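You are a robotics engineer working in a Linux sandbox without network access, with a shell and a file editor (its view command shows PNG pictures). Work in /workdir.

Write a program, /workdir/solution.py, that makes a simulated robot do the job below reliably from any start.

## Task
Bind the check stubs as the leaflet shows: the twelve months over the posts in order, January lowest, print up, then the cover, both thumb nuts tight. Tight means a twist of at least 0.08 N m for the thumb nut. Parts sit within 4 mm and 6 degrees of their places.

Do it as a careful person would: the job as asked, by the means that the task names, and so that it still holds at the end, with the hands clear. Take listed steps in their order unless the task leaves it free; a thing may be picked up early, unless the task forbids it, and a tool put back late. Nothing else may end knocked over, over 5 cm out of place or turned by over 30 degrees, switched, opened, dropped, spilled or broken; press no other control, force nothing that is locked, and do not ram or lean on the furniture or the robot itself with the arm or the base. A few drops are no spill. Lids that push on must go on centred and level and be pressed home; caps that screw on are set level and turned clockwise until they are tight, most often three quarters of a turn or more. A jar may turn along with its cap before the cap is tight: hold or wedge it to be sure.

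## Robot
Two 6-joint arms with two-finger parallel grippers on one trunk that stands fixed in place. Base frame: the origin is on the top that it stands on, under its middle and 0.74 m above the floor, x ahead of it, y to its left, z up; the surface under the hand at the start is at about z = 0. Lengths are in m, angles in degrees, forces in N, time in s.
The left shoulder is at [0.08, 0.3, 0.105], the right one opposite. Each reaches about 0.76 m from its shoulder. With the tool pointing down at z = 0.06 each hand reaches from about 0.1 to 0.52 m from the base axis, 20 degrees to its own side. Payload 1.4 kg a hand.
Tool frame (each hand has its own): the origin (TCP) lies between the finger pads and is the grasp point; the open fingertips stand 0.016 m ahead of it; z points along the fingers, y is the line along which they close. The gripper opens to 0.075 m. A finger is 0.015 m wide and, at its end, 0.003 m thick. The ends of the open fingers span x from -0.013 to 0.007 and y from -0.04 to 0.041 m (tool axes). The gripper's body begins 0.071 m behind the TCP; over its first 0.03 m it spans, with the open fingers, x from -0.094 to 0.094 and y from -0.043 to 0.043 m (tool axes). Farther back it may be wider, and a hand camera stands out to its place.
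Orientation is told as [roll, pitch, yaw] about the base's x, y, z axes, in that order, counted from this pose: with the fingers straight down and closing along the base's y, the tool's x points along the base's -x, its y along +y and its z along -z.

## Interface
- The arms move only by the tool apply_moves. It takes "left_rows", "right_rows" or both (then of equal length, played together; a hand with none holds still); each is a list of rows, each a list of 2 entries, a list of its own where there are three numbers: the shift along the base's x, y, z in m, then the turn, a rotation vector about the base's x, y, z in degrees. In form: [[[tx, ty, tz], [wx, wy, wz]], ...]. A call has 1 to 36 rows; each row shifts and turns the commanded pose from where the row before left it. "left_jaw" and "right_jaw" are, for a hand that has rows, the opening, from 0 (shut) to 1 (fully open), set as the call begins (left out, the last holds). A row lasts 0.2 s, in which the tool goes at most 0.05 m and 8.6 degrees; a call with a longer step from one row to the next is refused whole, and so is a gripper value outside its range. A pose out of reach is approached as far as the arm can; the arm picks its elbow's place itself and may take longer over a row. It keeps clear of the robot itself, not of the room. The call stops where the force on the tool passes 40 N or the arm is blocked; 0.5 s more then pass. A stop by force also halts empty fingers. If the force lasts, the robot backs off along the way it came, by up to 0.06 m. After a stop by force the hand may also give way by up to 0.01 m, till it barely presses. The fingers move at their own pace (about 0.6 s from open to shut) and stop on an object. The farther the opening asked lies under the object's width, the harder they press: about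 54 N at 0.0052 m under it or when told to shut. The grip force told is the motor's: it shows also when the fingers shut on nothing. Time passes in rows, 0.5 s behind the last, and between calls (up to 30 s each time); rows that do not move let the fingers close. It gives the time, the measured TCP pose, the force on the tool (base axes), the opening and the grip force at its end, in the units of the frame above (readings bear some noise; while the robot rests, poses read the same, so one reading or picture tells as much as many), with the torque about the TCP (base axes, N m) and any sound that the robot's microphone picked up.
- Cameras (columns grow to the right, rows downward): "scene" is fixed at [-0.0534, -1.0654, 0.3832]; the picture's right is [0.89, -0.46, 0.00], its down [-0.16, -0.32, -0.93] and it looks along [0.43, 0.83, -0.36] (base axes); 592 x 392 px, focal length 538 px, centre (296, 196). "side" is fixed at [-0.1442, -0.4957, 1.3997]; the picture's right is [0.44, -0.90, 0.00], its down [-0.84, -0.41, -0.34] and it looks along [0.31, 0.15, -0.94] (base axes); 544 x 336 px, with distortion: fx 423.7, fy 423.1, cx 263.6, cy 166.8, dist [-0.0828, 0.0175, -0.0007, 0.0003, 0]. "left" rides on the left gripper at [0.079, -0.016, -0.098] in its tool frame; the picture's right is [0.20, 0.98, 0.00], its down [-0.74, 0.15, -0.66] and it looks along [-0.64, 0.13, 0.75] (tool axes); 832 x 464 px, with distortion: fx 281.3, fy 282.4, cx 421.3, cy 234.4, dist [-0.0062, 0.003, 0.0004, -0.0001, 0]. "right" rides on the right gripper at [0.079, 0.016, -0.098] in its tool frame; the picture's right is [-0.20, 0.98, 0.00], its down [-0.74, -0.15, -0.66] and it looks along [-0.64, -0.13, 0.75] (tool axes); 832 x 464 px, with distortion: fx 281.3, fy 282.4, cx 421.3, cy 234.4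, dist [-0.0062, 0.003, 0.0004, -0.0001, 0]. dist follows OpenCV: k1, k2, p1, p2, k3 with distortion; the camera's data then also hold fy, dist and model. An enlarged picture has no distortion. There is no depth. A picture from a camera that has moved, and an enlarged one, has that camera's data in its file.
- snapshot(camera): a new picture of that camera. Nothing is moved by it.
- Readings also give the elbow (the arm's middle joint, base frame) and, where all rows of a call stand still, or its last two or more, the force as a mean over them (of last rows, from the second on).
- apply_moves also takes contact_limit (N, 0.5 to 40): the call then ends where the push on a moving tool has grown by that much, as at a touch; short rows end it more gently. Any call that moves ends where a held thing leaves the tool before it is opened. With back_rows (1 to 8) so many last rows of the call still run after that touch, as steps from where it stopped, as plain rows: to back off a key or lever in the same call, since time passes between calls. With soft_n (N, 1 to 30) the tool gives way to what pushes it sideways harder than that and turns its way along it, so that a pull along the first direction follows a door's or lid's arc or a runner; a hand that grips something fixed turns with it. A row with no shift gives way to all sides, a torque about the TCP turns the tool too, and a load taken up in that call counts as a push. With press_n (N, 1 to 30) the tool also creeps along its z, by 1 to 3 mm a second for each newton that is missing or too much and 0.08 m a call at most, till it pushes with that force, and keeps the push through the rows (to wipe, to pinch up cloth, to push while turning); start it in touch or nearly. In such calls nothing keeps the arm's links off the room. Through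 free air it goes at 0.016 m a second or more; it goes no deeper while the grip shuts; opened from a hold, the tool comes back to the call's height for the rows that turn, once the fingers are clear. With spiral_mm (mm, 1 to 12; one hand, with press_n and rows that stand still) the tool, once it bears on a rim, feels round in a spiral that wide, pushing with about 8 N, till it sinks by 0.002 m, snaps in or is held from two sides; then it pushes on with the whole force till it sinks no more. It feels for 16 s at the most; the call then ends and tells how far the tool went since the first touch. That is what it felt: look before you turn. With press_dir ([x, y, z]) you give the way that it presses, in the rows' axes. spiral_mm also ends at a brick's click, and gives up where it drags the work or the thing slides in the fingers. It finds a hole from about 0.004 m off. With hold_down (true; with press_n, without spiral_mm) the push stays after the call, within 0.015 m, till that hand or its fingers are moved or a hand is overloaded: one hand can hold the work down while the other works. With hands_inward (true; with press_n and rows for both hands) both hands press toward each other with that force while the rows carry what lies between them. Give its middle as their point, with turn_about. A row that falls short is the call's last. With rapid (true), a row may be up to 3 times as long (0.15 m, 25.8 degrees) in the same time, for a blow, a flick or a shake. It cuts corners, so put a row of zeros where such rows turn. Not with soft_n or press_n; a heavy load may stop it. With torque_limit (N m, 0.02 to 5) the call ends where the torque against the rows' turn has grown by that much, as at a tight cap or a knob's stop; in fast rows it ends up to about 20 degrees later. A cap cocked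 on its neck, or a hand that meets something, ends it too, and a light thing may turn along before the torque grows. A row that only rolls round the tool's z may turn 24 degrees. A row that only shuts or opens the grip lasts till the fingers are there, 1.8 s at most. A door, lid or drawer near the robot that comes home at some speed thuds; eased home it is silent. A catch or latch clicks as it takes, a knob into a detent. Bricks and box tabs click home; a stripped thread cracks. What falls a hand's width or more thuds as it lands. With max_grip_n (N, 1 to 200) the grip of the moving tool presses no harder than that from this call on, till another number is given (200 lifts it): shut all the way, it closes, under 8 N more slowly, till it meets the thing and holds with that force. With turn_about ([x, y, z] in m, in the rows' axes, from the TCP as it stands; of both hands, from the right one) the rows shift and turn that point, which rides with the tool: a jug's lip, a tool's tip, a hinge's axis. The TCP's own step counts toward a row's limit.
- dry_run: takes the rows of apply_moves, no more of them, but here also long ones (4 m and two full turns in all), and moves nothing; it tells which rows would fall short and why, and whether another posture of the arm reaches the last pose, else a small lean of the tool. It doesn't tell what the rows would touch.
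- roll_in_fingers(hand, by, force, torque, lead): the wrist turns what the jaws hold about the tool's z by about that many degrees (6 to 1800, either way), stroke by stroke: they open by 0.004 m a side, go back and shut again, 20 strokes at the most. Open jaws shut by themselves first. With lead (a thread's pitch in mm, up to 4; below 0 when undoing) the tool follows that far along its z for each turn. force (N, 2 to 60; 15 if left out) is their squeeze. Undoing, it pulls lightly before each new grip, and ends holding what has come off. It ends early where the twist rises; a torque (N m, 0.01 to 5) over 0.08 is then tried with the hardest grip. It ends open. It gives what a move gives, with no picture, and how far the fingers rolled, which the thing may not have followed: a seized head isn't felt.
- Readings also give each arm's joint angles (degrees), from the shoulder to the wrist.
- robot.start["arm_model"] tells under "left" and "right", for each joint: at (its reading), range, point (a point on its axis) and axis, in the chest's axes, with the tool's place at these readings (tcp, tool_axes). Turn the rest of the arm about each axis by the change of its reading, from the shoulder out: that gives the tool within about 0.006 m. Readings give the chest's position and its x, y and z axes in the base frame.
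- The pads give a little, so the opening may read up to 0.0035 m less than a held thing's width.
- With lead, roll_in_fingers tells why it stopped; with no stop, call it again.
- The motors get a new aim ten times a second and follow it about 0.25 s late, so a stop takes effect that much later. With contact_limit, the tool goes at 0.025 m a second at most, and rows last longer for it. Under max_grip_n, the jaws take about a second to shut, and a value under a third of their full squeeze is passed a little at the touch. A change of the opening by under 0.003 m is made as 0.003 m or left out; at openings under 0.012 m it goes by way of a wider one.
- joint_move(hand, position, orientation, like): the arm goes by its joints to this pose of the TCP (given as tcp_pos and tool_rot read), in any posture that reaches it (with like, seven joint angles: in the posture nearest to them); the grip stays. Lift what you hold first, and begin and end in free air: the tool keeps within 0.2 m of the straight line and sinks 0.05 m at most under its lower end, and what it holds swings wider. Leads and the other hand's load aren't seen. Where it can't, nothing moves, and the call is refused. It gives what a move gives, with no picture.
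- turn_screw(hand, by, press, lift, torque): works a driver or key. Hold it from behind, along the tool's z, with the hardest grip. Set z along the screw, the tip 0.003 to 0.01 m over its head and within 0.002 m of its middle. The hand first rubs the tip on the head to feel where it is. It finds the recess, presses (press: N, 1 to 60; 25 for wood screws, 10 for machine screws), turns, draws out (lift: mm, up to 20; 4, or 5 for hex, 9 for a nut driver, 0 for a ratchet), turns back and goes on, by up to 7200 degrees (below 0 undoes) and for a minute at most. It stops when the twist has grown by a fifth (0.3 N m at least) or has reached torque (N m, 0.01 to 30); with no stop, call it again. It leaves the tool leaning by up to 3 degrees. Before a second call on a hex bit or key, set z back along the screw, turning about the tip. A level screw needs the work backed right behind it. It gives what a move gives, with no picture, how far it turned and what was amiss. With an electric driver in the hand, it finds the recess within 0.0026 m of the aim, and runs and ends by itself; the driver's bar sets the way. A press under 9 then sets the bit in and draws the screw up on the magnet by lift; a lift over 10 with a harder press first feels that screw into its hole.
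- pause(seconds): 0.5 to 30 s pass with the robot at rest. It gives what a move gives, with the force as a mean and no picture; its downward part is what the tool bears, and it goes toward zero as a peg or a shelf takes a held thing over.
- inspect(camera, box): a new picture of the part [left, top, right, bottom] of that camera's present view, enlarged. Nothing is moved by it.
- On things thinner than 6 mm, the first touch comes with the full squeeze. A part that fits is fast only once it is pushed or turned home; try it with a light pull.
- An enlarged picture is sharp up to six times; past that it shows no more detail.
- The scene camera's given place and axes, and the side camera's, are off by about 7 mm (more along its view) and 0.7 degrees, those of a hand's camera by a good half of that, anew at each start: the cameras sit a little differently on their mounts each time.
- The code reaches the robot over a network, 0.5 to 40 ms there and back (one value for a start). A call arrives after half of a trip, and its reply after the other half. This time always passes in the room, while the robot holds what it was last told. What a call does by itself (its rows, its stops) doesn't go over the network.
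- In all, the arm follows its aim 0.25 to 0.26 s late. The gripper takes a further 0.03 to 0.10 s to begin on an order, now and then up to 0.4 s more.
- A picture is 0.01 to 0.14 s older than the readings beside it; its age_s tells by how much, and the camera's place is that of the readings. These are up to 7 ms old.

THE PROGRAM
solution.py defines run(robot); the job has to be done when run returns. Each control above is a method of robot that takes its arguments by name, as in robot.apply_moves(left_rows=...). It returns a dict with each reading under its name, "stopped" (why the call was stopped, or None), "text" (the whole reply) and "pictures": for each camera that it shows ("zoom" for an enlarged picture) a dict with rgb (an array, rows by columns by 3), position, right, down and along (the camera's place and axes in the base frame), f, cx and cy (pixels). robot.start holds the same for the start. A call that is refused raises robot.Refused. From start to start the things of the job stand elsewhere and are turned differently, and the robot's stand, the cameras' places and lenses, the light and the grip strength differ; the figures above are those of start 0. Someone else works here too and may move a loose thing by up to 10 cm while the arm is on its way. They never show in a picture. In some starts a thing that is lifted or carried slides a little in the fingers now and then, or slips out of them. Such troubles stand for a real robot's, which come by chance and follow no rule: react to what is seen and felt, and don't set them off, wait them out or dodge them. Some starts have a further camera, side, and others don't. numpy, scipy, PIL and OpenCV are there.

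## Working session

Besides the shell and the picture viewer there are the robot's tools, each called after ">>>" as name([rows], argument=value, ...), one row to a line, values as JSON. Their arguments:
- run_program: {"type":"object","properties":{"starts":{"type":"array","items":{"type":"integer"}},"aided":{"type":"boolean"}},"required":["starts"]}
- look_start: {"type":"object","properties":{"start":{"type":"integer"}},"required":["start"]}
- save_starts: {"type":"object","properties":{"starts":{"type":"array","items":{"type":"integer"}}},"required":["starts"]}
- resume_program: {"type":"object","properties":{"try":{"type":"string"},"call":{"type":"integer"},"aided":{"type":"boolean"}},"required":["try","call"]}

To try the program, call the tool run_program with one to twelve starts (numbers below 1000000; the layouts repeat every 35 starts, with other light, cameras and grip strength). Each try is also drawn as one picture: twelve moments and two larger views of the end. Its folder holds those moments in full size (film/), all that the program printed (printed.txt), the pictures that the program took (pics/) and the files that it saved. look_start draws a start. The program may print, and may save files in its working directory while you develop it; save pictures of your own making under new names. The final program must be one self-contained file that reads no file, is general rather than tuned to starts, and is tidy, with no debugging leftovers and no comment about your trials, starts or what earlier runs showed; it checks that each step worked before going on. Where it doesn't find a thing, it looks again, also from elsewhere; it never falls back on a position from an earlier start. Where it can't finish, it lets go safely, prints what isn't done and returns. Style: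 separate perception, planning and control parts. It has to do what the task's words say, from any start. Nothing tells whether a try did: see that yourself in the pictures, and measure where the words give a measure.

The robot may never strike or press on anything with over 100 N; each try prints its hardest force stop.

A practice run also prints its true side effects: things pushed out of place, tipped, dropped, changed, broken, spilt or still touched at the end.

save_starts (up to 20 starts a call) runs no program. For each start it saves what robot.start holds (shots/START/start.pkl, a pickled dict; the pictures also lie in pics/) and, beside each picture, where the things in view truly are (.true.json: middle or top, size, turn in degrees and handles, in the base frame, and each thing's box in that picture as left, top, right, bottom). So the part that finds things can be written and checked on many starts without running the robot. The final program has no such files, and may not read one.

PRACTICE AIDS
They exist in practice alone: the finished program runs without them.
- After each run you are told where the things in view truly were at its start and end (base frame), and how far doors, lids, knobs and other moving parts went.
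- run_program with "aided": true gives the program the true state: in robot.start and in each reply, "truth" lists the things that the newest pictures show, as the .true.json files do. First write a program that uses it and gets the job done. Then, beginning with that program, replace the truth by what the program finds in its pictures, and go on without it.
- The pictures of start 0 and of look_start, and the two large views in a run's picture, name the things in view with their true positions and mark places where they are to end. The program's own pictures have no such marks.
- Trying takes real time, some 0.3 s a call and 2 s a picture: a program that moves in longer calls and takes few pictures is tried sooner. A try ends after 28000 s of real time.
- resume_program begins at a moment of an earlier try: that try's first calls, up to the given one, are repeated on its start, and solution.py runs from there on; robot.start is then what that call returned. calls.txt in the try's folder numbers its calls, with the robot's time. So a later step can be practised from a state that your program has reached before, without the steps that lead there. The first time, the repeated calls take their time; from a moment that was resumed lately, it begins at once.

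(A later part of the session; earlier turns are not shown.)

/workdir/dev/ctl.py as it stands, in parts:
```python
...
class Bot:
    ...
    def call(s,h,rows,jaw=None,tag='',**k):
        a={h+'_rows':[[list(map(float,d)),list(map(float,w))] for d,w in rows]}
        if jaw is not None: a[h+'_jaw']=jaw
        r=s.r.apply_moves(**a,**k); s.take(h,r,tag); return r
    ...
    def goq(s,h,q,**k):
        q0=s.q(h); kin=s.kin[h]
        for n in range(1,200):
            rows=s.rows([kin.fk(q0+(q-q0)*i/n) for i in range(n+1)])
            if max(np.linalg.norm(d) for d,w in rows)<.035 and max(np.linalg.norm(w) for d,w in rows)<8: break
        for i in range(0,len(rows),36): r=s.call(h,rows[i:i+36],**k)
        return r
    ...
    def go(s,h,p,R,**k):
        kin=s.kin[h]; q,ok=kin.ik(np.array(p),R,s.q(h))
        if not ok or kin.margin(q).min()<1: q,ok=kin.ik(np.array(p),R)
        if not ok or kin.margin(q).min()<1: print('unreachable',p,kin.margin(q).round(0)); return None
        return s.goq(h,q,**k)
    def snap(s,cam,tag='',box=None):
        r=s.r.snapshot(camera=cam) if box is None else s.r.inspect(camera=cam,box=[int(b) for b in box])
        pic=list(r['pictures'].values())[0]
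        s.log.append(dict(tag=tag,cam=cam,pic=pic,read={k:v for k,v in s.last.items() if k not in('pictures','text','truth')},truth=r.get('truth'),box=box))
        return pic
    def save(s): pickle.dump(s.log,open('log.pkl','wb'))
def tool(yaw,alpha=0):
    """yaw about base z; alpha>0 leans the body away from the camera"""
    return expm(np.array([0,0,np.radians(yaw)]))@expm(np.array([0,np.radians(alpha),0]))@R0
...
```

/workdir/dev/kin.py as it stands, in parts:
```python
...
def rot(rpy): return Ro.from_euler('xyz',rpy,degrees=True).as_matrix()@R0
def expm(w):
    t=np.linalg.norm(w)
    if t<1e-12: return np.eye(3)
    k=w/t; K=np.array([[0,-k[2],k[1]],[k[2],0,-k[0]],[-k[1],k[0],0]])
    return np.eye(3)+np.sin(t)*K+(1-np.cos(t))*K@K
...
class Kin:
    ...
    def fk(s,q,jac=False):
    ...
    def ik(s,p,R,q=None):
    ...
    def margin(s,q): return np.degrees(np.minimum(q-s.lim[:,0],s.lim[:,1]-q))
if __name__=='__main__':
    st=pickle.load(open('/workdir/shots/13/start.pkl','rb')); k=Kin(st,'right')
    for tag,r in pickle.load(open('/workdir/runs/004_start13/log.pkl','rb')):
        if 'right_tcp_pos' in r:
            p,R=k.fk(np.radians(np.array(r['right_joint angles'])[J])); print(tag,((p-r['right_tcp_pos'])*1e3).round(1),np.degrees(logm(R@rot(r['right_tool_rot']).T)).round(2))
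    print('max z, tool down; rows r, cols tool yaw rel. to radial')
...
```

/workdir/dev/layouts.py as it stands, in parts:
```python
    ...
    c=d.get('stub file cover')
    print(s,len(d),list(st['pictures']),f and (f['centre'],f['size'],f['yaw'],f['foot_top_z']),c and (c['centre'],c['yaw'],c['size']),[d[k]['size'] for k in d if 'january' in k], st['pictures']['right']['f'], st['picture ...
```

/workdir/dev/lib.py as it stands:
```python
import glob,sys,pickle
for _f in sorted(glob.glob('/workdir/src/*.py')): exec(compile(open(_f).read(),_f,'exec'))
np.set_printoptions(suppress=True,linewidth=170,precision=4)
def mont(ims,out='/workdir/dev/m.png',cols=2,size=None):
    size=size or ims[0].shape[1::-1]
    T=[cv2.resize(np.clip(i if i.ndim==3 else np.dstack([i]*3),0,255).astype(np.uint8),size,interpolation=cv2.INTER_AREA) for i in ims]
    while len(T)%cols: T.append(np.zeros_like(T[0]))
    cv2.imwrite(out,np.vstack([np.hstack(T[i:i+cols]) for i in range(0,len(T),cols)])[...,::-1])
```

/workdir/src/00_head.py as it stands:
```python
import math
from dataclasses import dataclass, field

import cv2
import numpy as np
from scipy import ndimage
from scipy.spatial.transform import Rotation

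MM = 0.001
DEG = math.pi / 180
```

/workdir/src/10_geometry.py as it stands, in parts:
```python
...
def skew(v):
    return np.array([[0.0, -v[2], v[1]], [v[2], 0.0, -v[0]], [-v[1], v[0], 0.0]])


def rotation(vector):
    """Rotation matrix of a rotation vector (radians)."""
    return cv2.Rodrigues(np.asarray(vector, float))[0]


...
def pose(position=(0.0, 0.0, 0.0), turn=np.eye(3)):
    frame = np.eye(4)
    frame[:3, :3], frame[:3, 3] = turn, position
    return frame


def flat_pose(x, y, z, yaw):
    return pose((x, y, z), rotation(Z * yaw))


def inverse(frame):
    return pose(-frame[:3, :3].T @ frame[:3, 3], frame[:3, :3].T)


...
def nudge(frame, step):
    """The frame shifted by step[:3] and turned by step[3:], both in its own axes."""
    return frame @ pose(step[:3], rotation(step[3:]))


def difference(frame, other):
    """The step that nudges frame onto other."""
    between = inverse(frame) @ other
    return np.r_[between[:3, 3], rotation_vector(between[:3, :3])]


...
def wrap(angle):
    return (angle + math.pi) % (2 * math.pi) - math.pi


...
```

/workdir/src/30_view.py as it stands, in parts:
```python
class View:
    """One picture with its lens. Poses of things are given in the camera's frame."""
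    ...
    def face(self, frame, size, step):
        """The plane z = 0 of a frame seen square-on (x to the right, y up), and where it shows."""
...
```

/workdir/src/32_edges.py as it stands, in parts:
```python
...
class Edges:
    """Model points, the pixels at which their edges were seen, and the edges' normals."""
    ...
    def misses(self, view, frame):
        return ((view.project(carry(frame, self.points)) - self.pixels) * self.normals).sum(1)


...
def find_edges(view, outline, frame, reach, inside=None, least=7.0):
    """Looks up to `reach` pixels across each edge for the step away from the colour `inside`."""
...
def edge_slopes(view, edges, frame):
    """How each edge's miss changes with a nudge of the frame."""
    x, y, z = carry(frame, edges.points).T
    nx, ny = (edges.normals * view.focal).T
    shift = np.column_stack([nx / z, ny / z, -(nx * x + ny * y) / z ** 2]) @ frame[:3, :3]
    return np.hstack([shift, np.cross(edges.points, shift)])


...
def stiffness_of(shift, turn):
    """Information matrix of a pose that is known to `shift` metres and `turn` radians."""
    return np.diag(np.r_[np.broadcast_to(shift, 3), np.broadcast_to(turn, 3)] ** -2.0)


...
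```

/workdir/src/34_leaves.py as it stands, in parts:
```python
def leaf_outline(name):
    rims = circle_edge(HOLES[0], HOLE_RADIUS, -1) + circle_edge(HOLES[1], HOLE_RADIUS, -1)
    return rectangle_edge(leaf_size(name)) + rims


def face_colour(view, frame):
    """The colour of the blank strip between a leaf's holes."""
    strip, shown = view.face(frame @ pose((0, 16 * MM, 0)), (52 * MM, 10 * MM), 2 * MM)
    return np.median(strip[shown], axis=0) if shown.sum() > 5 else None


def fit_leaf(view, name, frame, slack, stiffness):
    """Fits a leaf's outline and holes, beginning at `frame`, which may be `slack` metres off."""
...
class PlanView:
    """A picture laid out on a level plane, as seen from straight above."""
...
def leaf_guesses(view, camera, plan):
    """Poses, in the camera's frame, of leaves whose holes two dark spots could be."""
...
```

View /workdir/dev/m.png

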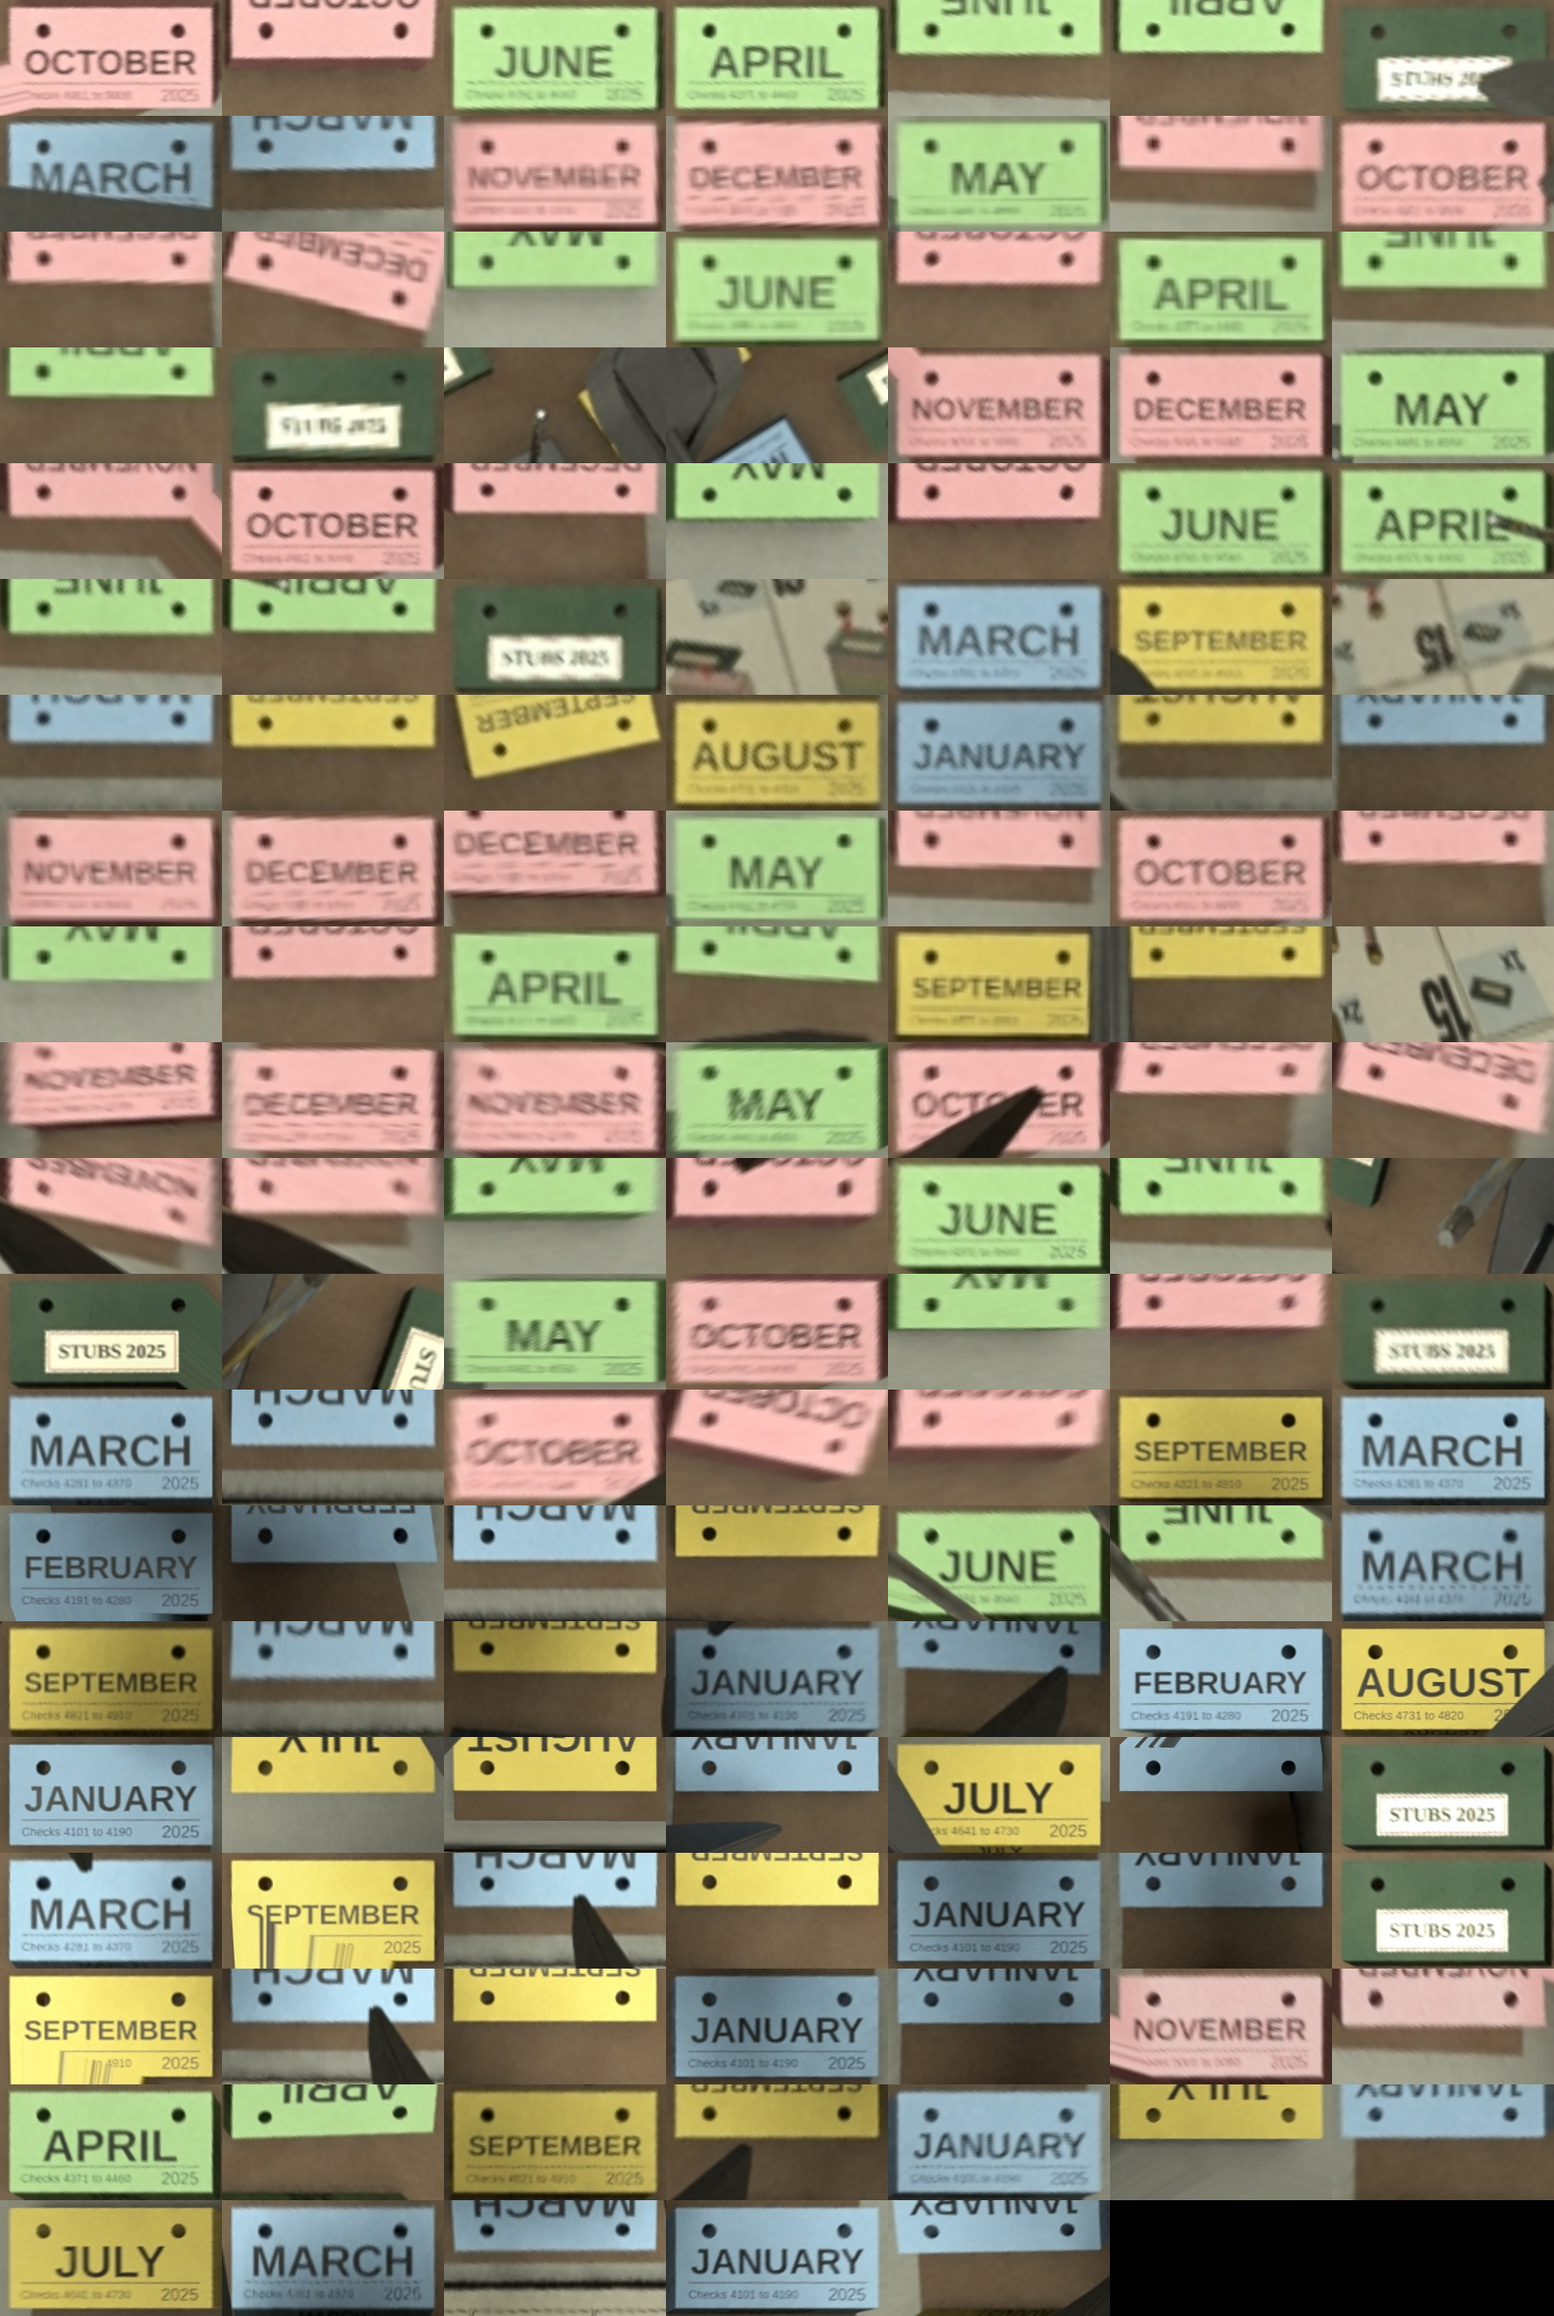

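```bash
cd /workdir; cat > src/36_print.py <<'E'
# Widths of the bold capitals on the pads, in thousandths of the type size.
LETTER_WIDTHS = {"E": 667, "F": 611, "G": 778, "I": 278, "J": 556, "L": 611, "M": 833, "O": 778,
                 "P": 667, "S": 667, "T": 611, "V": 667, "Y": 667}
KERNING = {"AY": -92, "LY": -92, "RY": -37, "TO": -18}
PRINT_STEP = 0.5 * MM
PRINT_BAND = (96 * MM, 19 * MM)
PRINT_MIDDLE = (0.0, -2 * MM, 0.0)
QUARTER_HUES = (208.0, 102.0, 50.0, 352.0)


@functools.cache
def word_picture(word):
    """The word as it is printed: centred, as large as fits, ink = 1."""
    widths = [LETTER_WIDTHS.get(letter, 722) for letter in word]
    steps = [width + KERNING.get(word[i:i + 2], 0) for i, width in enumerate(widths)]
    scale = 8 * min(0.090 / sum(steps), 0.0235 / 1000) / PRINT_STEP
    shape = [8 * round(length / PRINT_STEP) for length in PRINT_BAND]
    sheet = np.zeros(shape[::-1], np.float32)
    left, height = (shape[0] - scale * sum(steps)) / 2, round(700 * scale)
    for letter, width, step in zip(word, widths, steps):
        glyph = np.zeros((160, 160), np.uint8)
        cv2.putText(glyph, letter, (20, 130), cv2.FONT_HERSHEY_SIMPLEX, 4, 255, 20)
        x, y, w, h = cv2.boundingRect(glyph)
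        bearing = 15 if letter in "AJTVY" else 55
        glyph = cv2.resize(glyph[y:y + h, x:x + w], (round((width - 2 * bearing) * scale), height))
        top, start = (shape[1] - height) // 2, round(left + bearing * scale)
        sheet[top:top + height, start:start + glyph.shape[1]] += glyph / 255
        left += step * scale
    small = cv2.resize(np.minimum(sheet, 1), None, fx=1 / 8, fy=1 / 8, interpolation=cv2.INTER_AREA)
    return cv2.GaussianBlur(small, (0, 0), 1.2)


def month_scores(view, frame):
    """How well the print and the colour of a pad agree with each month."""
    band, shown = view.face(frame @ pose(PRINT_MIDDLE), np.add(PRINT_BAND, 2 * MM), PRINT_STEP)
    colour = face_colour(view, frame)
    if shown.mean() < 0.8 or colour is None:
        return np.zeros(len(MONTHS))
    light = cv2.GaussianBlur(band.mean(2), (0, 0), 0.8)
    paper = cv2.blur(cv2.dilate(light, np.ones((19, 19))), (19, 19))
    ink = np.where(shown, 1 - light / (paper + 1), 0).astype(np.float32)
    scores = np.array([cv2.matchTemplate(ink, word_picture(month), cv2.TM_CCOEFF_NORMED).max() for month in MONTHS])
    hue = cv2.cvtColor(colour.reshape(1, 1, 3) / 255, cv2.COLOR_RGB2HSV)[0, 0, 0]
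    off_colour = np.abs(wrap((np.repeat(QUARTER_HUES, 3) - hue) * DEG)) > 45 * DEG
    return scores - 0.2 * off_colour
E
sed -i 's/^import math/import functools\nimport math/' src/00_head.py
cat > dev/t6.py <<'E'
from lib import *
L=pickle.load(open('/workdir/runs/005_start13/log.pkl','rb'))
res={}
V=[l['pic'] for l in L if l['cam']=='right' and not l['box']]
for s in range(35):
    st=pickle.load(open(f'/workdir/shots/{s}/start.pkl','rb')); V+=[st['pictures']['left'],st['pictures']['right']]
cov=[]
for p in V:
    v=View(p); plan=PlanView(v,v.told,.016)
    for g in leaf_guesses(v,v.told,plan):
        f=fit_leaf(v,'JANUARY',g,4*MM,stiffness_of(.02,.1))
        if f.support<.75: continue
        sc=month_scores(v,f.frame); o=np.argsort(-sc)
        res.setdefault(MONTHS[o[0]] if sc[o[0]]>.4 else '?',[]).append((sc[o[0]],sc[o[0]]-sc[o[1]]))
        if sc[o[0]]<.4:
            f=fit_leaf(v,COVER,g,4*MM,stiffness_of(.02,.1)); 
            if f.count>170: cov.append((f.frame[2,3],v.face(f.frame,(.115,.06),.1*MM)[0]))
for k,v in res.items(): print(k,len(v),np.percentile(v,[0,10,50],axis=0).round(2).T.tolist())
cov.sort(key=lambda c:c[0]); im=cov[0][1]; g=im.mean(2)
for m in(g>150,g<g[100:200,400:700].mean()*.6):
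  n,lab,st,c=cv2.connectedComponentsWithStats(m.astype(np.uint8))
  for s,cc in zip(st[1:],c):
    if s[4]>2500: print('blob x %.2f..%.2f y %.2f..%.2f'%((s[0]-575)/10,(s[0]+s[2]-575)/10,(300-s[1]-s[3])/10,(300-s[1])/10),s[4])
mont([cov[0][1],np.vstack([np.hstack([word_picture(m)*255 for m in MONTHS[i:i+2]]) for i in range(0,12,2)])],size=(575,300))
E
cd dev; python3 t6.py
```

```text
OCTOBER 7 [[0.47, 0.68, 0.92], [0.11, 0.19, 0.34]]
JUNE 30 [[0.71, 0.86, 0.91], [0.27, 0.34, 0.4]]
APRIL 10 [[0.68, 0.87, 0.93], [0.37, 0.37, 0.42]]
? 36 [[-0.04, -0.03, -0.0], [0.0, 0.01, 0.03]]
NOVEMBER 22 [[0.62, 0.83, 0.94], [0.03, 0.09, 0.13]]
DECEMBER 23 [[0.63, 0.84, 0.92], [0.12, 0.13, 0.17]]
MAY 5 [[0.93, 0.93, 0.94], [0.46, 0.47, 0.47]]
MARCH 13 [[0.75, 0.83, 0.84], [0.42, 0.43, 0.46]]
SEPTEMBER 20 [[0.84, 0.88, 0.94], [0.44, 0.47, 0.51]]
AUGUST 19 [[0.79, 0.86, 0.93], [0.27, 0.41, 0.5]]
JANUARY 26 [[0.92, 0.92, 0.93], [0.46, 0.51, 0.52]]
FEBRUARY 2 [[0.94, 0.94, 0.94], [0.52, 0.52, 0.53]]
JULY 1 [[0.83, 0.83, 0.83], [0.48, 0.48, 0.48]]
blob x -36.00..35.20 y -22.50..0.70 159222
blob x -57.50..57.50 y -28.50..26.20 28076
blob x -38.60..-31.50 y 10.40..17.70 4058
blob x 31.10..38.60 y 10.50..17.70 4218
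```

View /workdir/dev/m.png

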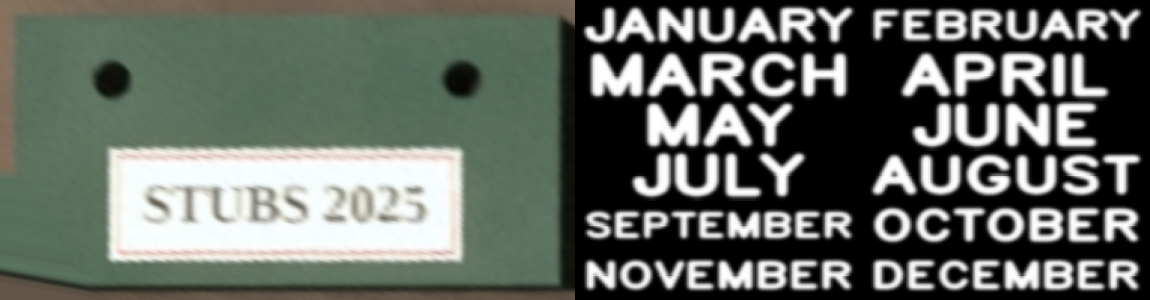

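```bash
cd /workdir; cat > solution.py <<'E'
import sys,io,contextlib; sys.path.insert(0,'/workdir/dev')
from ctl import *
def run(robot):
  with contextlib.redirect_stdout(io.StringIO()):
    b=Bot(robot); h='right'; rad=np.radians; rng=np.random.default_rng(1); kin=b.kin[h]
    c=np.array([.079,.016,-.098]); al=np.array([-.64,-.13,.75])
    def rnd(lo,hi,n):
        k=0
        while k<n:
            p=rng.uniform(lo,hi); R=expm(np.r_[rng.uniform(-.5,.5,2),0])@tool(rng.uniform(-130,160),0)
            q,ok=kin.ik(p,R)
            if not ok or kin.margin(q).min()<3: continue
            C=p+R@c; a=R@al-.35*(R@np.array([-.74,-.15,-.66])); g=C-a*C[2]/a[2]
            if a[2]>-.6 or not(.22<g[0]<.45 and -.4<g[1]<.2): continue
            k+=1; b.goq(h,q); b.r.pause(seconds=.5); b.call(h,[(np.zeros(3),np.zeros(3))]); b.snap(h,'rnd')
    b.go(h,[.35,-.3,.22],tool(0,-20))
    rnd([.2,-.4,.21],[.4,.05,.3],30)
    b.go(h,[.32,-.095,.2],tool(90,-20)); b.snap(h,'fine')
    for ax in range(3):
        for s in(1,1,1,-1,-1,-1,-1,1):
            b.call(h,[(np.eye(3)[ax]*.002*s,np.zeros(3))]); b.snap(h,'fine')
    b.go(h,[.33,-.3,.22],tool(0,-20)); b.go(h,[.33,-.33,.1],tool(0,0))
    rnd([.25,-.42,.06],[.4,-.28,.12],16)
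    b.go(h,[.33,-.33,.1],tool(-60,10))
    for s in(1,1,1,-1,-1,-1,-1,1):
        b.call(h,[(np.zeros(3),np.array([0,0,2.*s]))]); b.snap(h,'roll')
    b.save()
E
```

```text
(no output)
```

>>> run_program(starts=[48], aided=true)

```text
start 48: the program ran to its end; ended at 261 s after 254 calls; force stops 0; side effects: none; picture: runs/006_start48/film.png
truly, at the start (base frame, m): stub file middle [0.32, -0.095, 0.081], turned -90.0 degrees; january stub pad middle [0.35, -0.378, 0.011], turned -88.0 degrees; february stub pad middle [0.234, -0.277, 0.011], turned -10.0 degrees; march stub pad middle [0.445, -0.242, 0.011], turned -90.0 degrees; april stub pad middle [0.35, 0.052, 0.011], turned -86.0 degrees; may stub pad middle [0.115, 0.148, 0.005], turned -83.0 degrees; june stub pad middle [0.445, 0.052, 0.011], turned -88.0 degrees; july stub pad middle [0.215, -0.384, 0.011], turned 95.0 degrees; august stub pad middle [0.445, -0.378, 0.011], turned -90.0 degrees; september stub pad middle [0.35, -0.242, 0.011], turned -86.0 degrees; october stub pad middle [0.242, 0.13, 0.011], turned -113.0 degrees; november stub pad middle [0.445, 0.188, 0.011], turned -88.0 degrees; december stub pad middle [0.35, 0.188, 0.011], turned -93.0 degrees; stub file cover middle [0.445, -0.095, 0.01], turned -92.0 degrees; thumb nut middle [0.211, -0.172, 0.013], turned -175.0 degrees; thumb nut middle [0.247, -0.157, 0.013], turned -102.0 degrees
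truly, at the end (base frame, m): stub file middle [0.32, -0.095, 0.081], turned -90.0 degrees; january stub pad middle [0.35, -0.378, 0.011], turned -88.0 degrees; february stub pad middle [0.234, -0.277, 0.011], turned -10.0 degrees; march stub pad middle [0.445, -0.242, 0.011], turned -90.0 degrees; april stub pad middle [0.35, 0.052, 0.011], turned -86.0 degrees; may stub pad middle [0.115, 0.148, 0.005], turned -83.0 degrees; june stub pad middle [0.445, 0.052, 0.011], turned -88.0 degrees; july stub pad middle [0.215, -0.384, 0.011], turned 95.0 degrees; august stub pad middle [0.445, -0.378, 0.011], turned -90.0 degrees; september stub pad middle [0.35, -0.242, 0.011], turned -86.0 degrees; october stub pad middle [0.242, 0.13, 0.011], turned -113.0 degrees; november stub pad middle [0.445, 0.188, 0.011], turned -88.0 degrees; december stub pad middle [0.35, 0.188, 0.011], turned -93.0 degrees; stub file cover middle [0.445, -0.095, 0.01], turned -92.0 degrees; thumb nut middle [0.211, -0.172, 0.013], turned -175.0 degrees; thumb nut middle [0.247, -0.157, 0.013], turned -102.0 degrees
```

```bash
cd /workdir; ls runs src dev; ls -la runs/006_start48 | head -20
```

```text
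dev:
__pycache__
ctl.py
draw_layouts.py
kin.py
lay0.png
lay1.png
lay2.png
layouts.py
lib.py
m.png
m1.png
mont.py
sc0.png
sc1.png
sc2.png
sd0.png
sd1.png
sd2.png
t1.py
t2.py
t3.py
t4.py
t5.py
t6.py

runs:
002_start1
004_start13
005_start13
006_start48

src:
00_head.py
05_parts.py
10_geometry.py
30_view.py
32_edges.py
34_leaves.py
36_print.py
total 91340
drwxr-xr-x 4 agent agent     4096 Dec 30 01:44 .
drwxr-xr-x 6 agent agent     4096 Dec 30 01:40 ..
-rw-r--r-- 1 agent agent     5383 Jan  1  1970 calls.txt
drwxr-xr-x 2 agent agent     4096 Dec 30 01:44 film
-rw-r--r-- 1 agent agent  1699415 Jan  1  1970 film.png
-rw-r--r-- 1 agent agent 91802588 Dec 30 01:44 log.pkl
drwxr-xr-x 2 agent agent     4096 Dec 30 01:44 pics
-rw-r--r-- 1 agent agent        0 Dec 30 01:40 printed.txt
-rw-r--r-- 1 agent agent     1342 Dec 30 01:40 solution.py
```

```bash
cd /workdir; cat > dev/t7.py <<'E'
from lib import *
import sys
run=sys.argv[1]
L=pickle.load(open(f'/workdir/runs/{run}/log.pkl','rb'))
truth={}
for l in L:
    for t in l['truth'] or []: truth[t['name']]=t
out=[]
for l in L:
    if l['cam'] not in('right','left') or l['box']: continue
    v=View(l['pic']); plan=PlanView(v,v.told,.016); obs={}
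    for g in leaf_guesses(v,v.told,plan):
        f=fit_leaf(v,'JANUARY',g,4*MM,stiffness_of(.02,.1))
        if f.support<.9: continue
        sc=month_scores(v,f.frame); k=sc.argmax()
        if sc[k]<.8: continue
        e=find_edges(v,leaf_outline('MAY'),f.frame,1.5,face_colour(v,f.frame)); ok=np.abs(e.misses(v,f.frame))<.7
        obs[MONTHS[k]]=Edges(e.points[ok],e.pixels[ok],e.normals[ok],e.sought)
    v.rgb=None; v.hidden=None
    out.append(dict(tag=l['tag'],view={k:x for k,x in l['pic'].items() if k!='rgb'},obs={k:(e.points,e.pixels,e.normals) for k,e in obs.items()},read=l['read']))
pickle.dump((out,truth),open(f'/workdir/dev/obs_{run}.pkl','wb'))
print([len(o['obs']) for o in out])
E
cat > dev/t8.py <<'E'
from lib import *
import sys
from kin import Kin,J,rot
from scipy.optimize import least_squares
run=sys.argv[1]
out,truth=pickle.load(open(f'/workdir/dev/obs_{run}.pkl','rb'))
out=[o for o in out if len(o['obs'])>=2]
for o in out:
    o['v']=View(dict(o['view'],rgb=np.zeros((2,2,3)))); o['C']=o['v'].told.copy(); o['e']={k:Edges(*x,0) for k,x in o['obs'].items()}
P0={m:flat_pose(*truth[m.lower()+' stub pad']['centre'][:2],truth[m.lower()+' stub pad']['foot_top_z'][1],truth[m.lower()+' stub pad']['yaw']*DEG) for m in MONTHS}
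P=dict(P0); n=len(out)
for it in range(12):
    H=np.zeros((6*n+72,)*2); g=np.zeros(6*n+72); allm=[]
    for i,o in enumerate(out):
        for m,e in o['e'].items():
            k=MONTHS.index(m); F=inverse(o['C'])@P[m]; r=e.misses(o['v'],F); S=edge_slopes(o['v'],e,F)
            Fi=inverse(F); A=np.zeros((6,6)); A[:3,:3]=A[3:,3:]=Fi[:3,:3]; A[:3,3:]=skew(Fi[:3,3])@Fi[:3,:3]
            Jm=np.hstack([-S@A,S]); idx=np.r_[6*i:6*i+6,6*n+6*k:6*n+6*k+6]; H[np.ix_(idx,idx)]+=Jm.T@Jm; g[idx]-=Jm.T@r; allm.append(r)
    for k,m in enumerate(MONTHS):
        K=stiffness_of([.0004,.0004,.00002],[1e-4,1e-4,.006]); idx=np.r_[6*n+6*k:6*n+6*k+6]; H[np.ix_(idx,idx)]+=K; g[idx]+=K@difference(P[m],P0[m])
    d=np.linalg.solve(H,g).reshape(-1,6)
    for i,o in enumerate(out): o['C']=nudge(o['C'],d[i])
    for k,m in enumerate(MONTHS): P[m]=nudge(P[m],d[n+k])
print('rms px',np.concatenate(allm).std(),'mean',np.concatenate(allm).mean())
kin=Kin(pickle.load(open('/workdir/shots/13/start.pkl','rb')),'right')
for o in out:
    o['q']=np.radians(np.array(o['read']['right_joint angles'])[J]); o['T']=pose(o['read']['right_tcp_pos'],rot(o['read']['right_tool_rot']))
M0=[inverse(o['T'])@o['v'].told for o in out]; M=pose(np.mean([m[:3,3] for m in M0],0),Rotation.from_matrix([m[:3,:3] for m in M0]).mean().as_matrix()); print(M)
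for o in out:
    T=o['v'].told@inverse(M); o['qf']=kin.ik(T[:3,3],T[:3,:3],o['q'])[0]
pickle.dump(([dict(tag=o['tag'],C=o['C'],q=o['qf'],told=o['v'].told,F=o['read']['right_wrist_force']) for o in out],M,P),open(f'/workdir/dev/ba_{run}.pkl','wb'))
E
cat > dev/t9.py <<'E'
from lib import *
import sys
from kin import Kin,J,rot
from scipy.optimize import least_squares
run=sys.argv[1]
D,M,P=pickle.load(open(f'/workdir/dev/ba_{run}.pkl','rb'))
kin=Kin(pickle.load(open('/workdir/shots/13/start.pkl','rb')),'right')
def grav(q):
    t,R,Jm,Pt,A=kin.fk(q,True)
    ms=[(1,(Pt[1]+Pt[2])/2,1.3),(2,(Pt[2]+Pt[3])/2,1.0),(3,Pt[4],.45),(4,Pt[5],.4),(5,t+R@[-.04,0,-.09],.6)]
    return np.array([sum(A[j]@np.cross(c-Pt[j],[0,0,-9.8*m]) for l,c,m in ms if l>=j) for j in range(6)])
for o in D: o['g']=grav(o['q'])
def res(x,mode):
    r=[]
    for o in D:
        q=o['q']+x[:6]
        if mode>=1: q=q+x[12:18]*o['g']
        if mode>=2: q=q+x[18:24]*np.tanh(o['g']/.05)
        if mode>=3: q=q+x[24:30]*(o['q']-np.radians([0,20,80,70,90,0]))
        p,R=kin.fk(q); C=pose(p,R)@nudge(M,x[6:12]); d=difference(C,o['C']); r.append(d*[1e3,1e3,1e3,300,300,300])
    return np.r_[np.ravel(r),x*1.0]
for mode in range(4):
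    s=least_squares(res,np.zeros(30),args=(mode,),loss='soft_l1'); r=s.fun[:-30].reshape(-1,6)
    print(mode,'rms mm',r[:,:3].std(0),'deg',r[:,3:].std(0)/300/DEG); print('  off',s.x[:6]/DEG,'cam',s.x[6:9]*1e3,s.x[9:12]/DEG); print('  ',(s.x[12:]/DEG).round(2))
    if mode==1: x1=s.x
Mm=nudge(M,x1[6:12]); rows=[]
for o in D:
    T=o['C']@inverse(Mm); q=kin.ik(T[:3,3],T[:3,:3],o['q'])[0]; o['dq']=(q-o['q'])/DEG
W,Hh=300,200; tiles=[]
for key in('g','q','i'):
  for j in range(6):
    im=np.full((Hh,W,3),255,np.uint8); x=np.array([o[key][j] for o in D]) if key!='i' else np.arange(len(D)); y=np.array([o['dq'][j] for o in D]); y0=np.median(y)
    for a,b,o in zip(x,y,D): cv2.circle(im,(int(10+280*(a-x.min())/(np.ptp(x)+1e-9)),int(100-(b-y0)*80)),2,{'rnd':(0,0,0),'fine':(255,0,0),'roll':(0,150,0)}.get(o['tag'],(0,0,255)),-1)
    cv2.putText(im,'j%d %s %.2f..%.2f y0 %.2f'%(j+1,key,x.min(),x.max(),y0),(5,12),0,.4,(0,0,0)); cv2.rectangle(im,(0,0),(W-1,Hh-1),(150,150,150)); tiles.append(im)
mont(tiles,cols=6)
E
cd dev; python3 t7.py 006_start48 && python3 t8.py 006_start48 && python3 t9.py 006_start48
```

```text
[5, 4, 1, 0, 3, 4, 2, 1, 2, 1, 1, 2, 0, 4, 4, 4, 0, 3, 2, 1, 4, 7, 4, 1, 2, 4, 3, 1, 7, 3, 2, 2, 2, 2, 2, 2, 2, 2, 2, 2, 2, 2, 2, 2, 2, 2, 2, 2, 2, 2, 2, 2, 2, 2, 2, 1, 2, 2, 0, 3, 2, 1, 1, 1, 0, 3, 1, 1, 0, 2, 1, 1, 1, 2, 2, 2, 1, 1, 1]
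rms px 0.1965920150258232 mean -0.12665247031782198
[[-0.2031 -0.7384 -0.643   0.0784]
 [ 0.9792 -0.1533 -0.1332  0.0163]
 [-0.0002 -0.6567  0.7542 -0.098 ]
 [ 0.      0.      0.      1.    ]]
0 rms mm [2.0342 1.4547 2.4246] deg [0.2177 0.3199 0.174 ]
  off [ 1.1073 -1.369   1.9294 -2.4398  1.5837  1.254 ] cam [ 3.8546 -0.3407  4.3941] [ 0.368  -0.7274  0.9901]
   [0. 0. 0. 0. 0. 0. 0. 0. 0. 0. 0. 0. 0. 0. 0. 0. 0. 0.]
1 rms mm [2.3136 1.338  1.8227] deg [0.234  0.2558 0.1381]
  off [ 1.0679 -2.1146  1.6557 -2.5283  1.49    1.2285] cam [ 4.0318 -1.1244  4.778 ] [ 0.3585 -0.7721  0.9208]
   [-0.    0.14 -0.01  0.7   0.23  0.79  0.    0.    0.    0.    0.    0.    0.    0.    0.    0.    0.    0.  ]
2 rms mm [2.3342 1.3374 1.8037] deg [0.2285 0.2486 0.1313]
  off [ 1.0726 -2.1384  0.9964 -2.5343  1.4847  1.2304] cam [ 4.0026 -1.2017  4.7752] [ 0.3559 -0.7735  0.9224]
   [ 0.    0.12 -0.08  0.64  0.42  1.58  0.    0.17  1.    0.06 -0.02 -0.01  0.    0.    0.    0.    0.    0.  ]
3 rms mm [1.5126 1.0564 1.6576] deg [0.2226 0.2515 0.1449]
  off [  1.0014 -14.0527   5.6771  -2.8975   1.5528   1.2144] cam [3.6657 0.575  3.4334] [ 0.4343 -0.7259  0.9442]
   [ -0.     1.57  -1.78   0.47   0.93   6.64  -0.     0.41   5.68   0.19  -0.08  -1.32   0.25 -11.69  -0.58  -1.93   0.15  -0.22]
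```

View /workdir/dev/m.png

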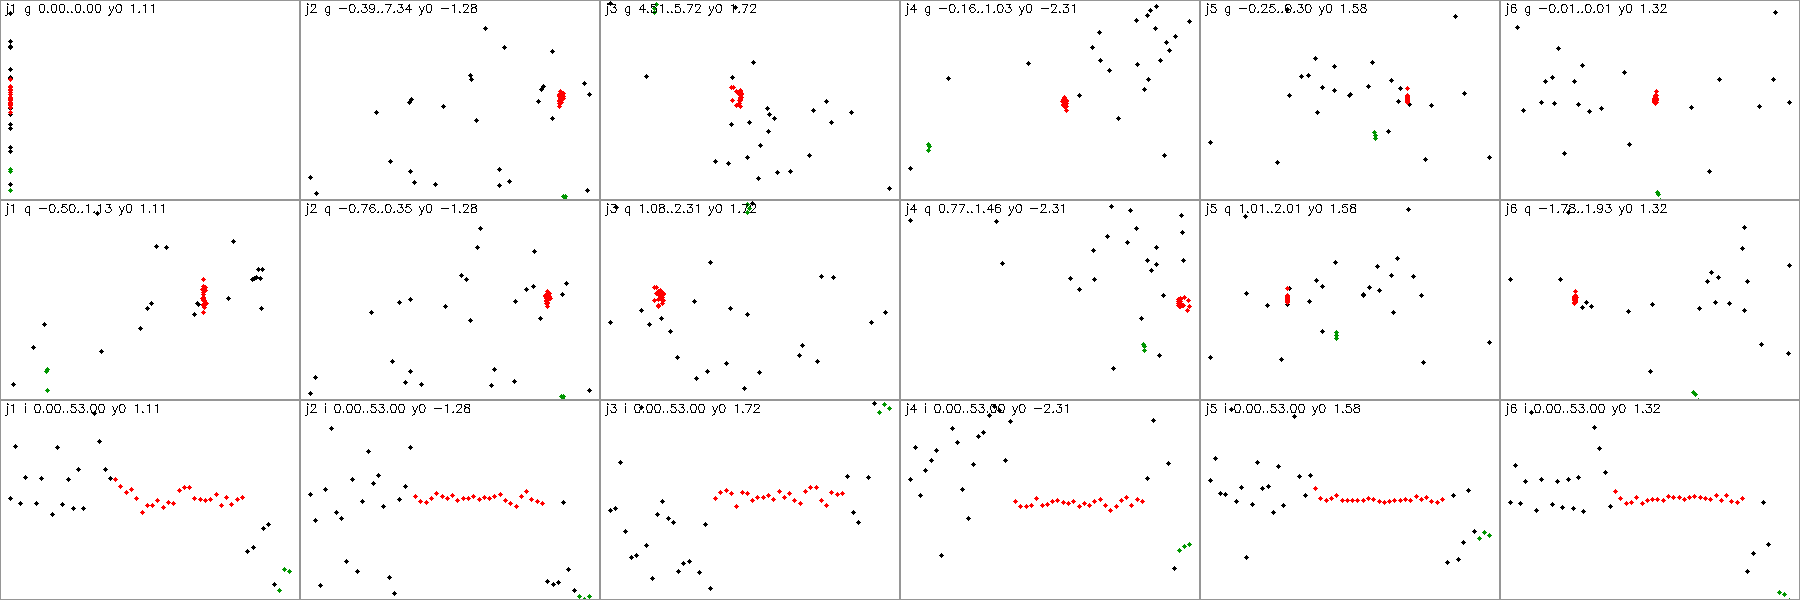

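```bash
cd /workdir; cat > dev/t10.py <<'E'
from lib import *
import sys,copy
from kin import Kin,J,rot
from scipy.optimize import least_squares
run=sys.argv[1]
D,M,P=pickle.load(open(f'/workdir/dev/ba_{run}.pkl','rb'))
kin=Kin(pickle.load(open('/workdir/shots/13/start.pkl','rb')),'right')
def grav(q):
    t,R,Jm,Pt,A=kin.fk(q,True)
    ms=[(1,(Pt[1]+Pt[2])/2,1.3),(2,(Pt[2]+Pt[3])/2,1.0),(3,Pt[4],.45),(4,Pt[5],.4),(5,t+R@[-.04,0,-.09],.6)]
    return np.array([sum(A[j]@np.cross(c-Pt[j],[0,0,-9.8*m]) for l,c,m in ms if l>=j) for j in range(6)])
for o in D: o['g']=grav(o['q'])
fine=[o for o in D if o['tag']=='fine']
D=[o for o in D if o['tag']!='fine']+fine[::8]
groups=dict(off=slice(0,6),cam=slice(6,12),flex=slice(12,18),play=slice(18,24),gain=slice(24,30),base=slice(30,33),btilt=slice(33,35),link=slice(35,37))
def cam(o,x):
    q=o['q']+x[:6]+x[12:18]*o['g']+x[18:24]*np.tanh(o['g']/.05)+x[24:30]*(o['q']-np.radians([0,20,80,70,90,0]))
    p,R,_,Pt,_=kin.fk(q,True); p=p+x[35]*(Pt[2]-Pt[1])+x[36]*(Pt[3]-Pt[2])
    return pose(x[30:33],rotation([x[33],x[34],0]))@pose(p,R)@nudge(M,x[6:12])
for use in(['base'],['base','flex'],['base','flex','play'],['base','flex','link'],['base','flex','btilt'],['base','flex','gain']):
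    idx=np.concatenate([np.arange(37)[groups[g]] for g in['off','cam']+use])
    def res(y):
        x=np.zeros(37); x[idx]=y
        return np.r_[np.ravel([difference(cam(o,x),o['C'])*[1e3,1e3,1e3,300,300,300] for o in D]),y*10]
    s=least_squares(res,np.zeros(len(idx)),loss='soft_l1'); r=s.fun[:-len(idx)].reshape(-1,6); x=np.zeros(37); x[idx]=s.x
    print(use,'rms mm',r[:,:3].std(0).round(2),'deg',(r[:,3:].std(0)/300/DEG).round(2))
    print('   ',' '.join(g+str((x[groups[g]]*(1e3 if g in('base','link','cam') else 1/DEG)).round(2)) for g in['off','cam']+use))
    if use==['base','flex']: xb=x
print('fine moves: read step / true step (mm)')
for a,b in zip(fine,fine[1:]): print(((cam(b,xb)-cam(a,xb))[:3,3]*1e3).round(1),((b['C']-a['C'])[:3,3]*1e3).round(1))
E
cd dev; python3 t10.py 006_start48
```

```text
['base'] rms mm [0.99 1.45 1.12] deg [0.28 0.3  0.15]
    off[ 0.07 -0.23 -0.2  -1.35  1.31  0.73] cam[ 2.12 -1.28  4.65  7.03 -5.29 12.02] base[-7.4   2.71 -2.01]
['base', 'flex'] rms mm [1.13 1.4  1.14] deg [0.22 0.2  0.11]
    off[ 0.16 -0.92 -0.32 -2.23  1.26  0.78] cam[ 2.18 -2.63  6.09  6.71 -6.51 11.92] base[-6.98  1.99  2.17] flex[0.   0.08 0.17 0.6  0.61 0.27]
['base', 'flex', 'play'] rms mm [1.18 1.43 1.13] deg [0.2  0.18 0.11]
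    off[ 0.14 -0.95 -0.01 -2.22  1.24  0.77] cam[ 2.1  -2.54  5.96  6.8  -6.46 11.72] base[-6.98  2.13  2.05] flex[-0.    0.06  0.11  0.27  0.33  0.01] play[ 0.    0.19 -0.01  0.24  0.04  0.04]
['base', 'flex', 'link'] rms mm [0.99 1.42 0.92] deg [0.23 0.19 0.12]
    off[ 0.14 -0.51 -1.04 -2.23  1.26  0.77] cam[ 2.17 -1.62  5.6   6.98 -6.41 11.79] base[-6.68  2.56  3.81] flex[ 0.    0.08  0.22  0.67  0.68 -0.06] link[ -9.23 -10.01]
['base', 'flex', 'btilt'] rms mm [1.11 1.43 1.04] deg [0.23 0.21 0.12]
    off[ 0.16 -0.93  0.02 -2.25  1.19  0.79] cam[ 2.2  -2.29  5.8   6.75 -6.77 11.99] base[-6.88  1.49  1.39] flex[-0.    0.07  0.12  0.53  0.51 -0.44] btilt[-0.12  0.01]
['base', 'flex', 'gain'] rms mm [0.87 1.37 0.96] deg [0.23 0.13 0.14]
    off[ 0.2  -2.46  0.35 -2.    1.2   0.75] cam[ 2.14 -1.66  5.39  7.41 -6.33 11.49] base[-7.76  2.21  0.3 ] flex[-0.    0.28  0.    0.44  2.97 -4.99] gain[-0.23 -1.97 -0.52 -0.56  1.16 -0.05]
fine moves: read step / true step (mm)
[ 0.6 -0.4 -0.2] [ 0.8 -0.7 -0.4]
[ 1.5  0.5 -1. ] [ 1.7  0.2 -1. ]
[ 3.  -0.1  1. ] [3.1 0.2 1. ]
[-0.7  0.3 -1.4] [-0.5 -0.1 -1. ]
[-1.2  0.5  0.6] [-0.9 -0.3 -0. ]
[-1.2  0.3 -0.1] [-1.5  0.6  0.1]
[-3.  -0.4 -0.9] [-2.9 -0.4 -0.9]
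[0.7 0.1 0.3] [0.4 0.2 0.5]
[-0.1  1.3  0.9] [0.2 1.  0.8]
[-0.   2.3  0.2] [-0.2  2.5  0.2]
[-0.   1.6 -0. ] [0.1 1.7 0.1]
[ 0.6 -1.   0. ] [ 0.2 -0.3 -0.3]
[-0.2 -1.4 -1.3] [-0.2 -1.3 -1.2]
[ 0.9 -2.2  0. ] [ 0.9 -2.3 -0. ]
[-0.7 -1.9  0.9] [-0.4 -2.5  1.1]
[-0.2  0.1  0.2] [-0.1  0.1  0.3]
[0.1 0.2 2.1] [-0.1  0.   1.9]
[-0.4 -0.5  3.1] [-0.4 -0.4  3. ]
[0.1 0.  1.3] [-0.3  0.1  1.6]
[-0.1  0.8 -0.6] [ 0.6  0.5 -0.6]
[ 0.4 -0.  -4. ] [ 0.2  0.4 -3.9]
[-0.   0.3 -1.9] [ 0.  -0.2 -2.1]
[ 0.2  0.2 -2.2] [-0.1  0.3 -2. ]
[-0.1 -0.   0.1] [-0.2  0.1  0.2]
```

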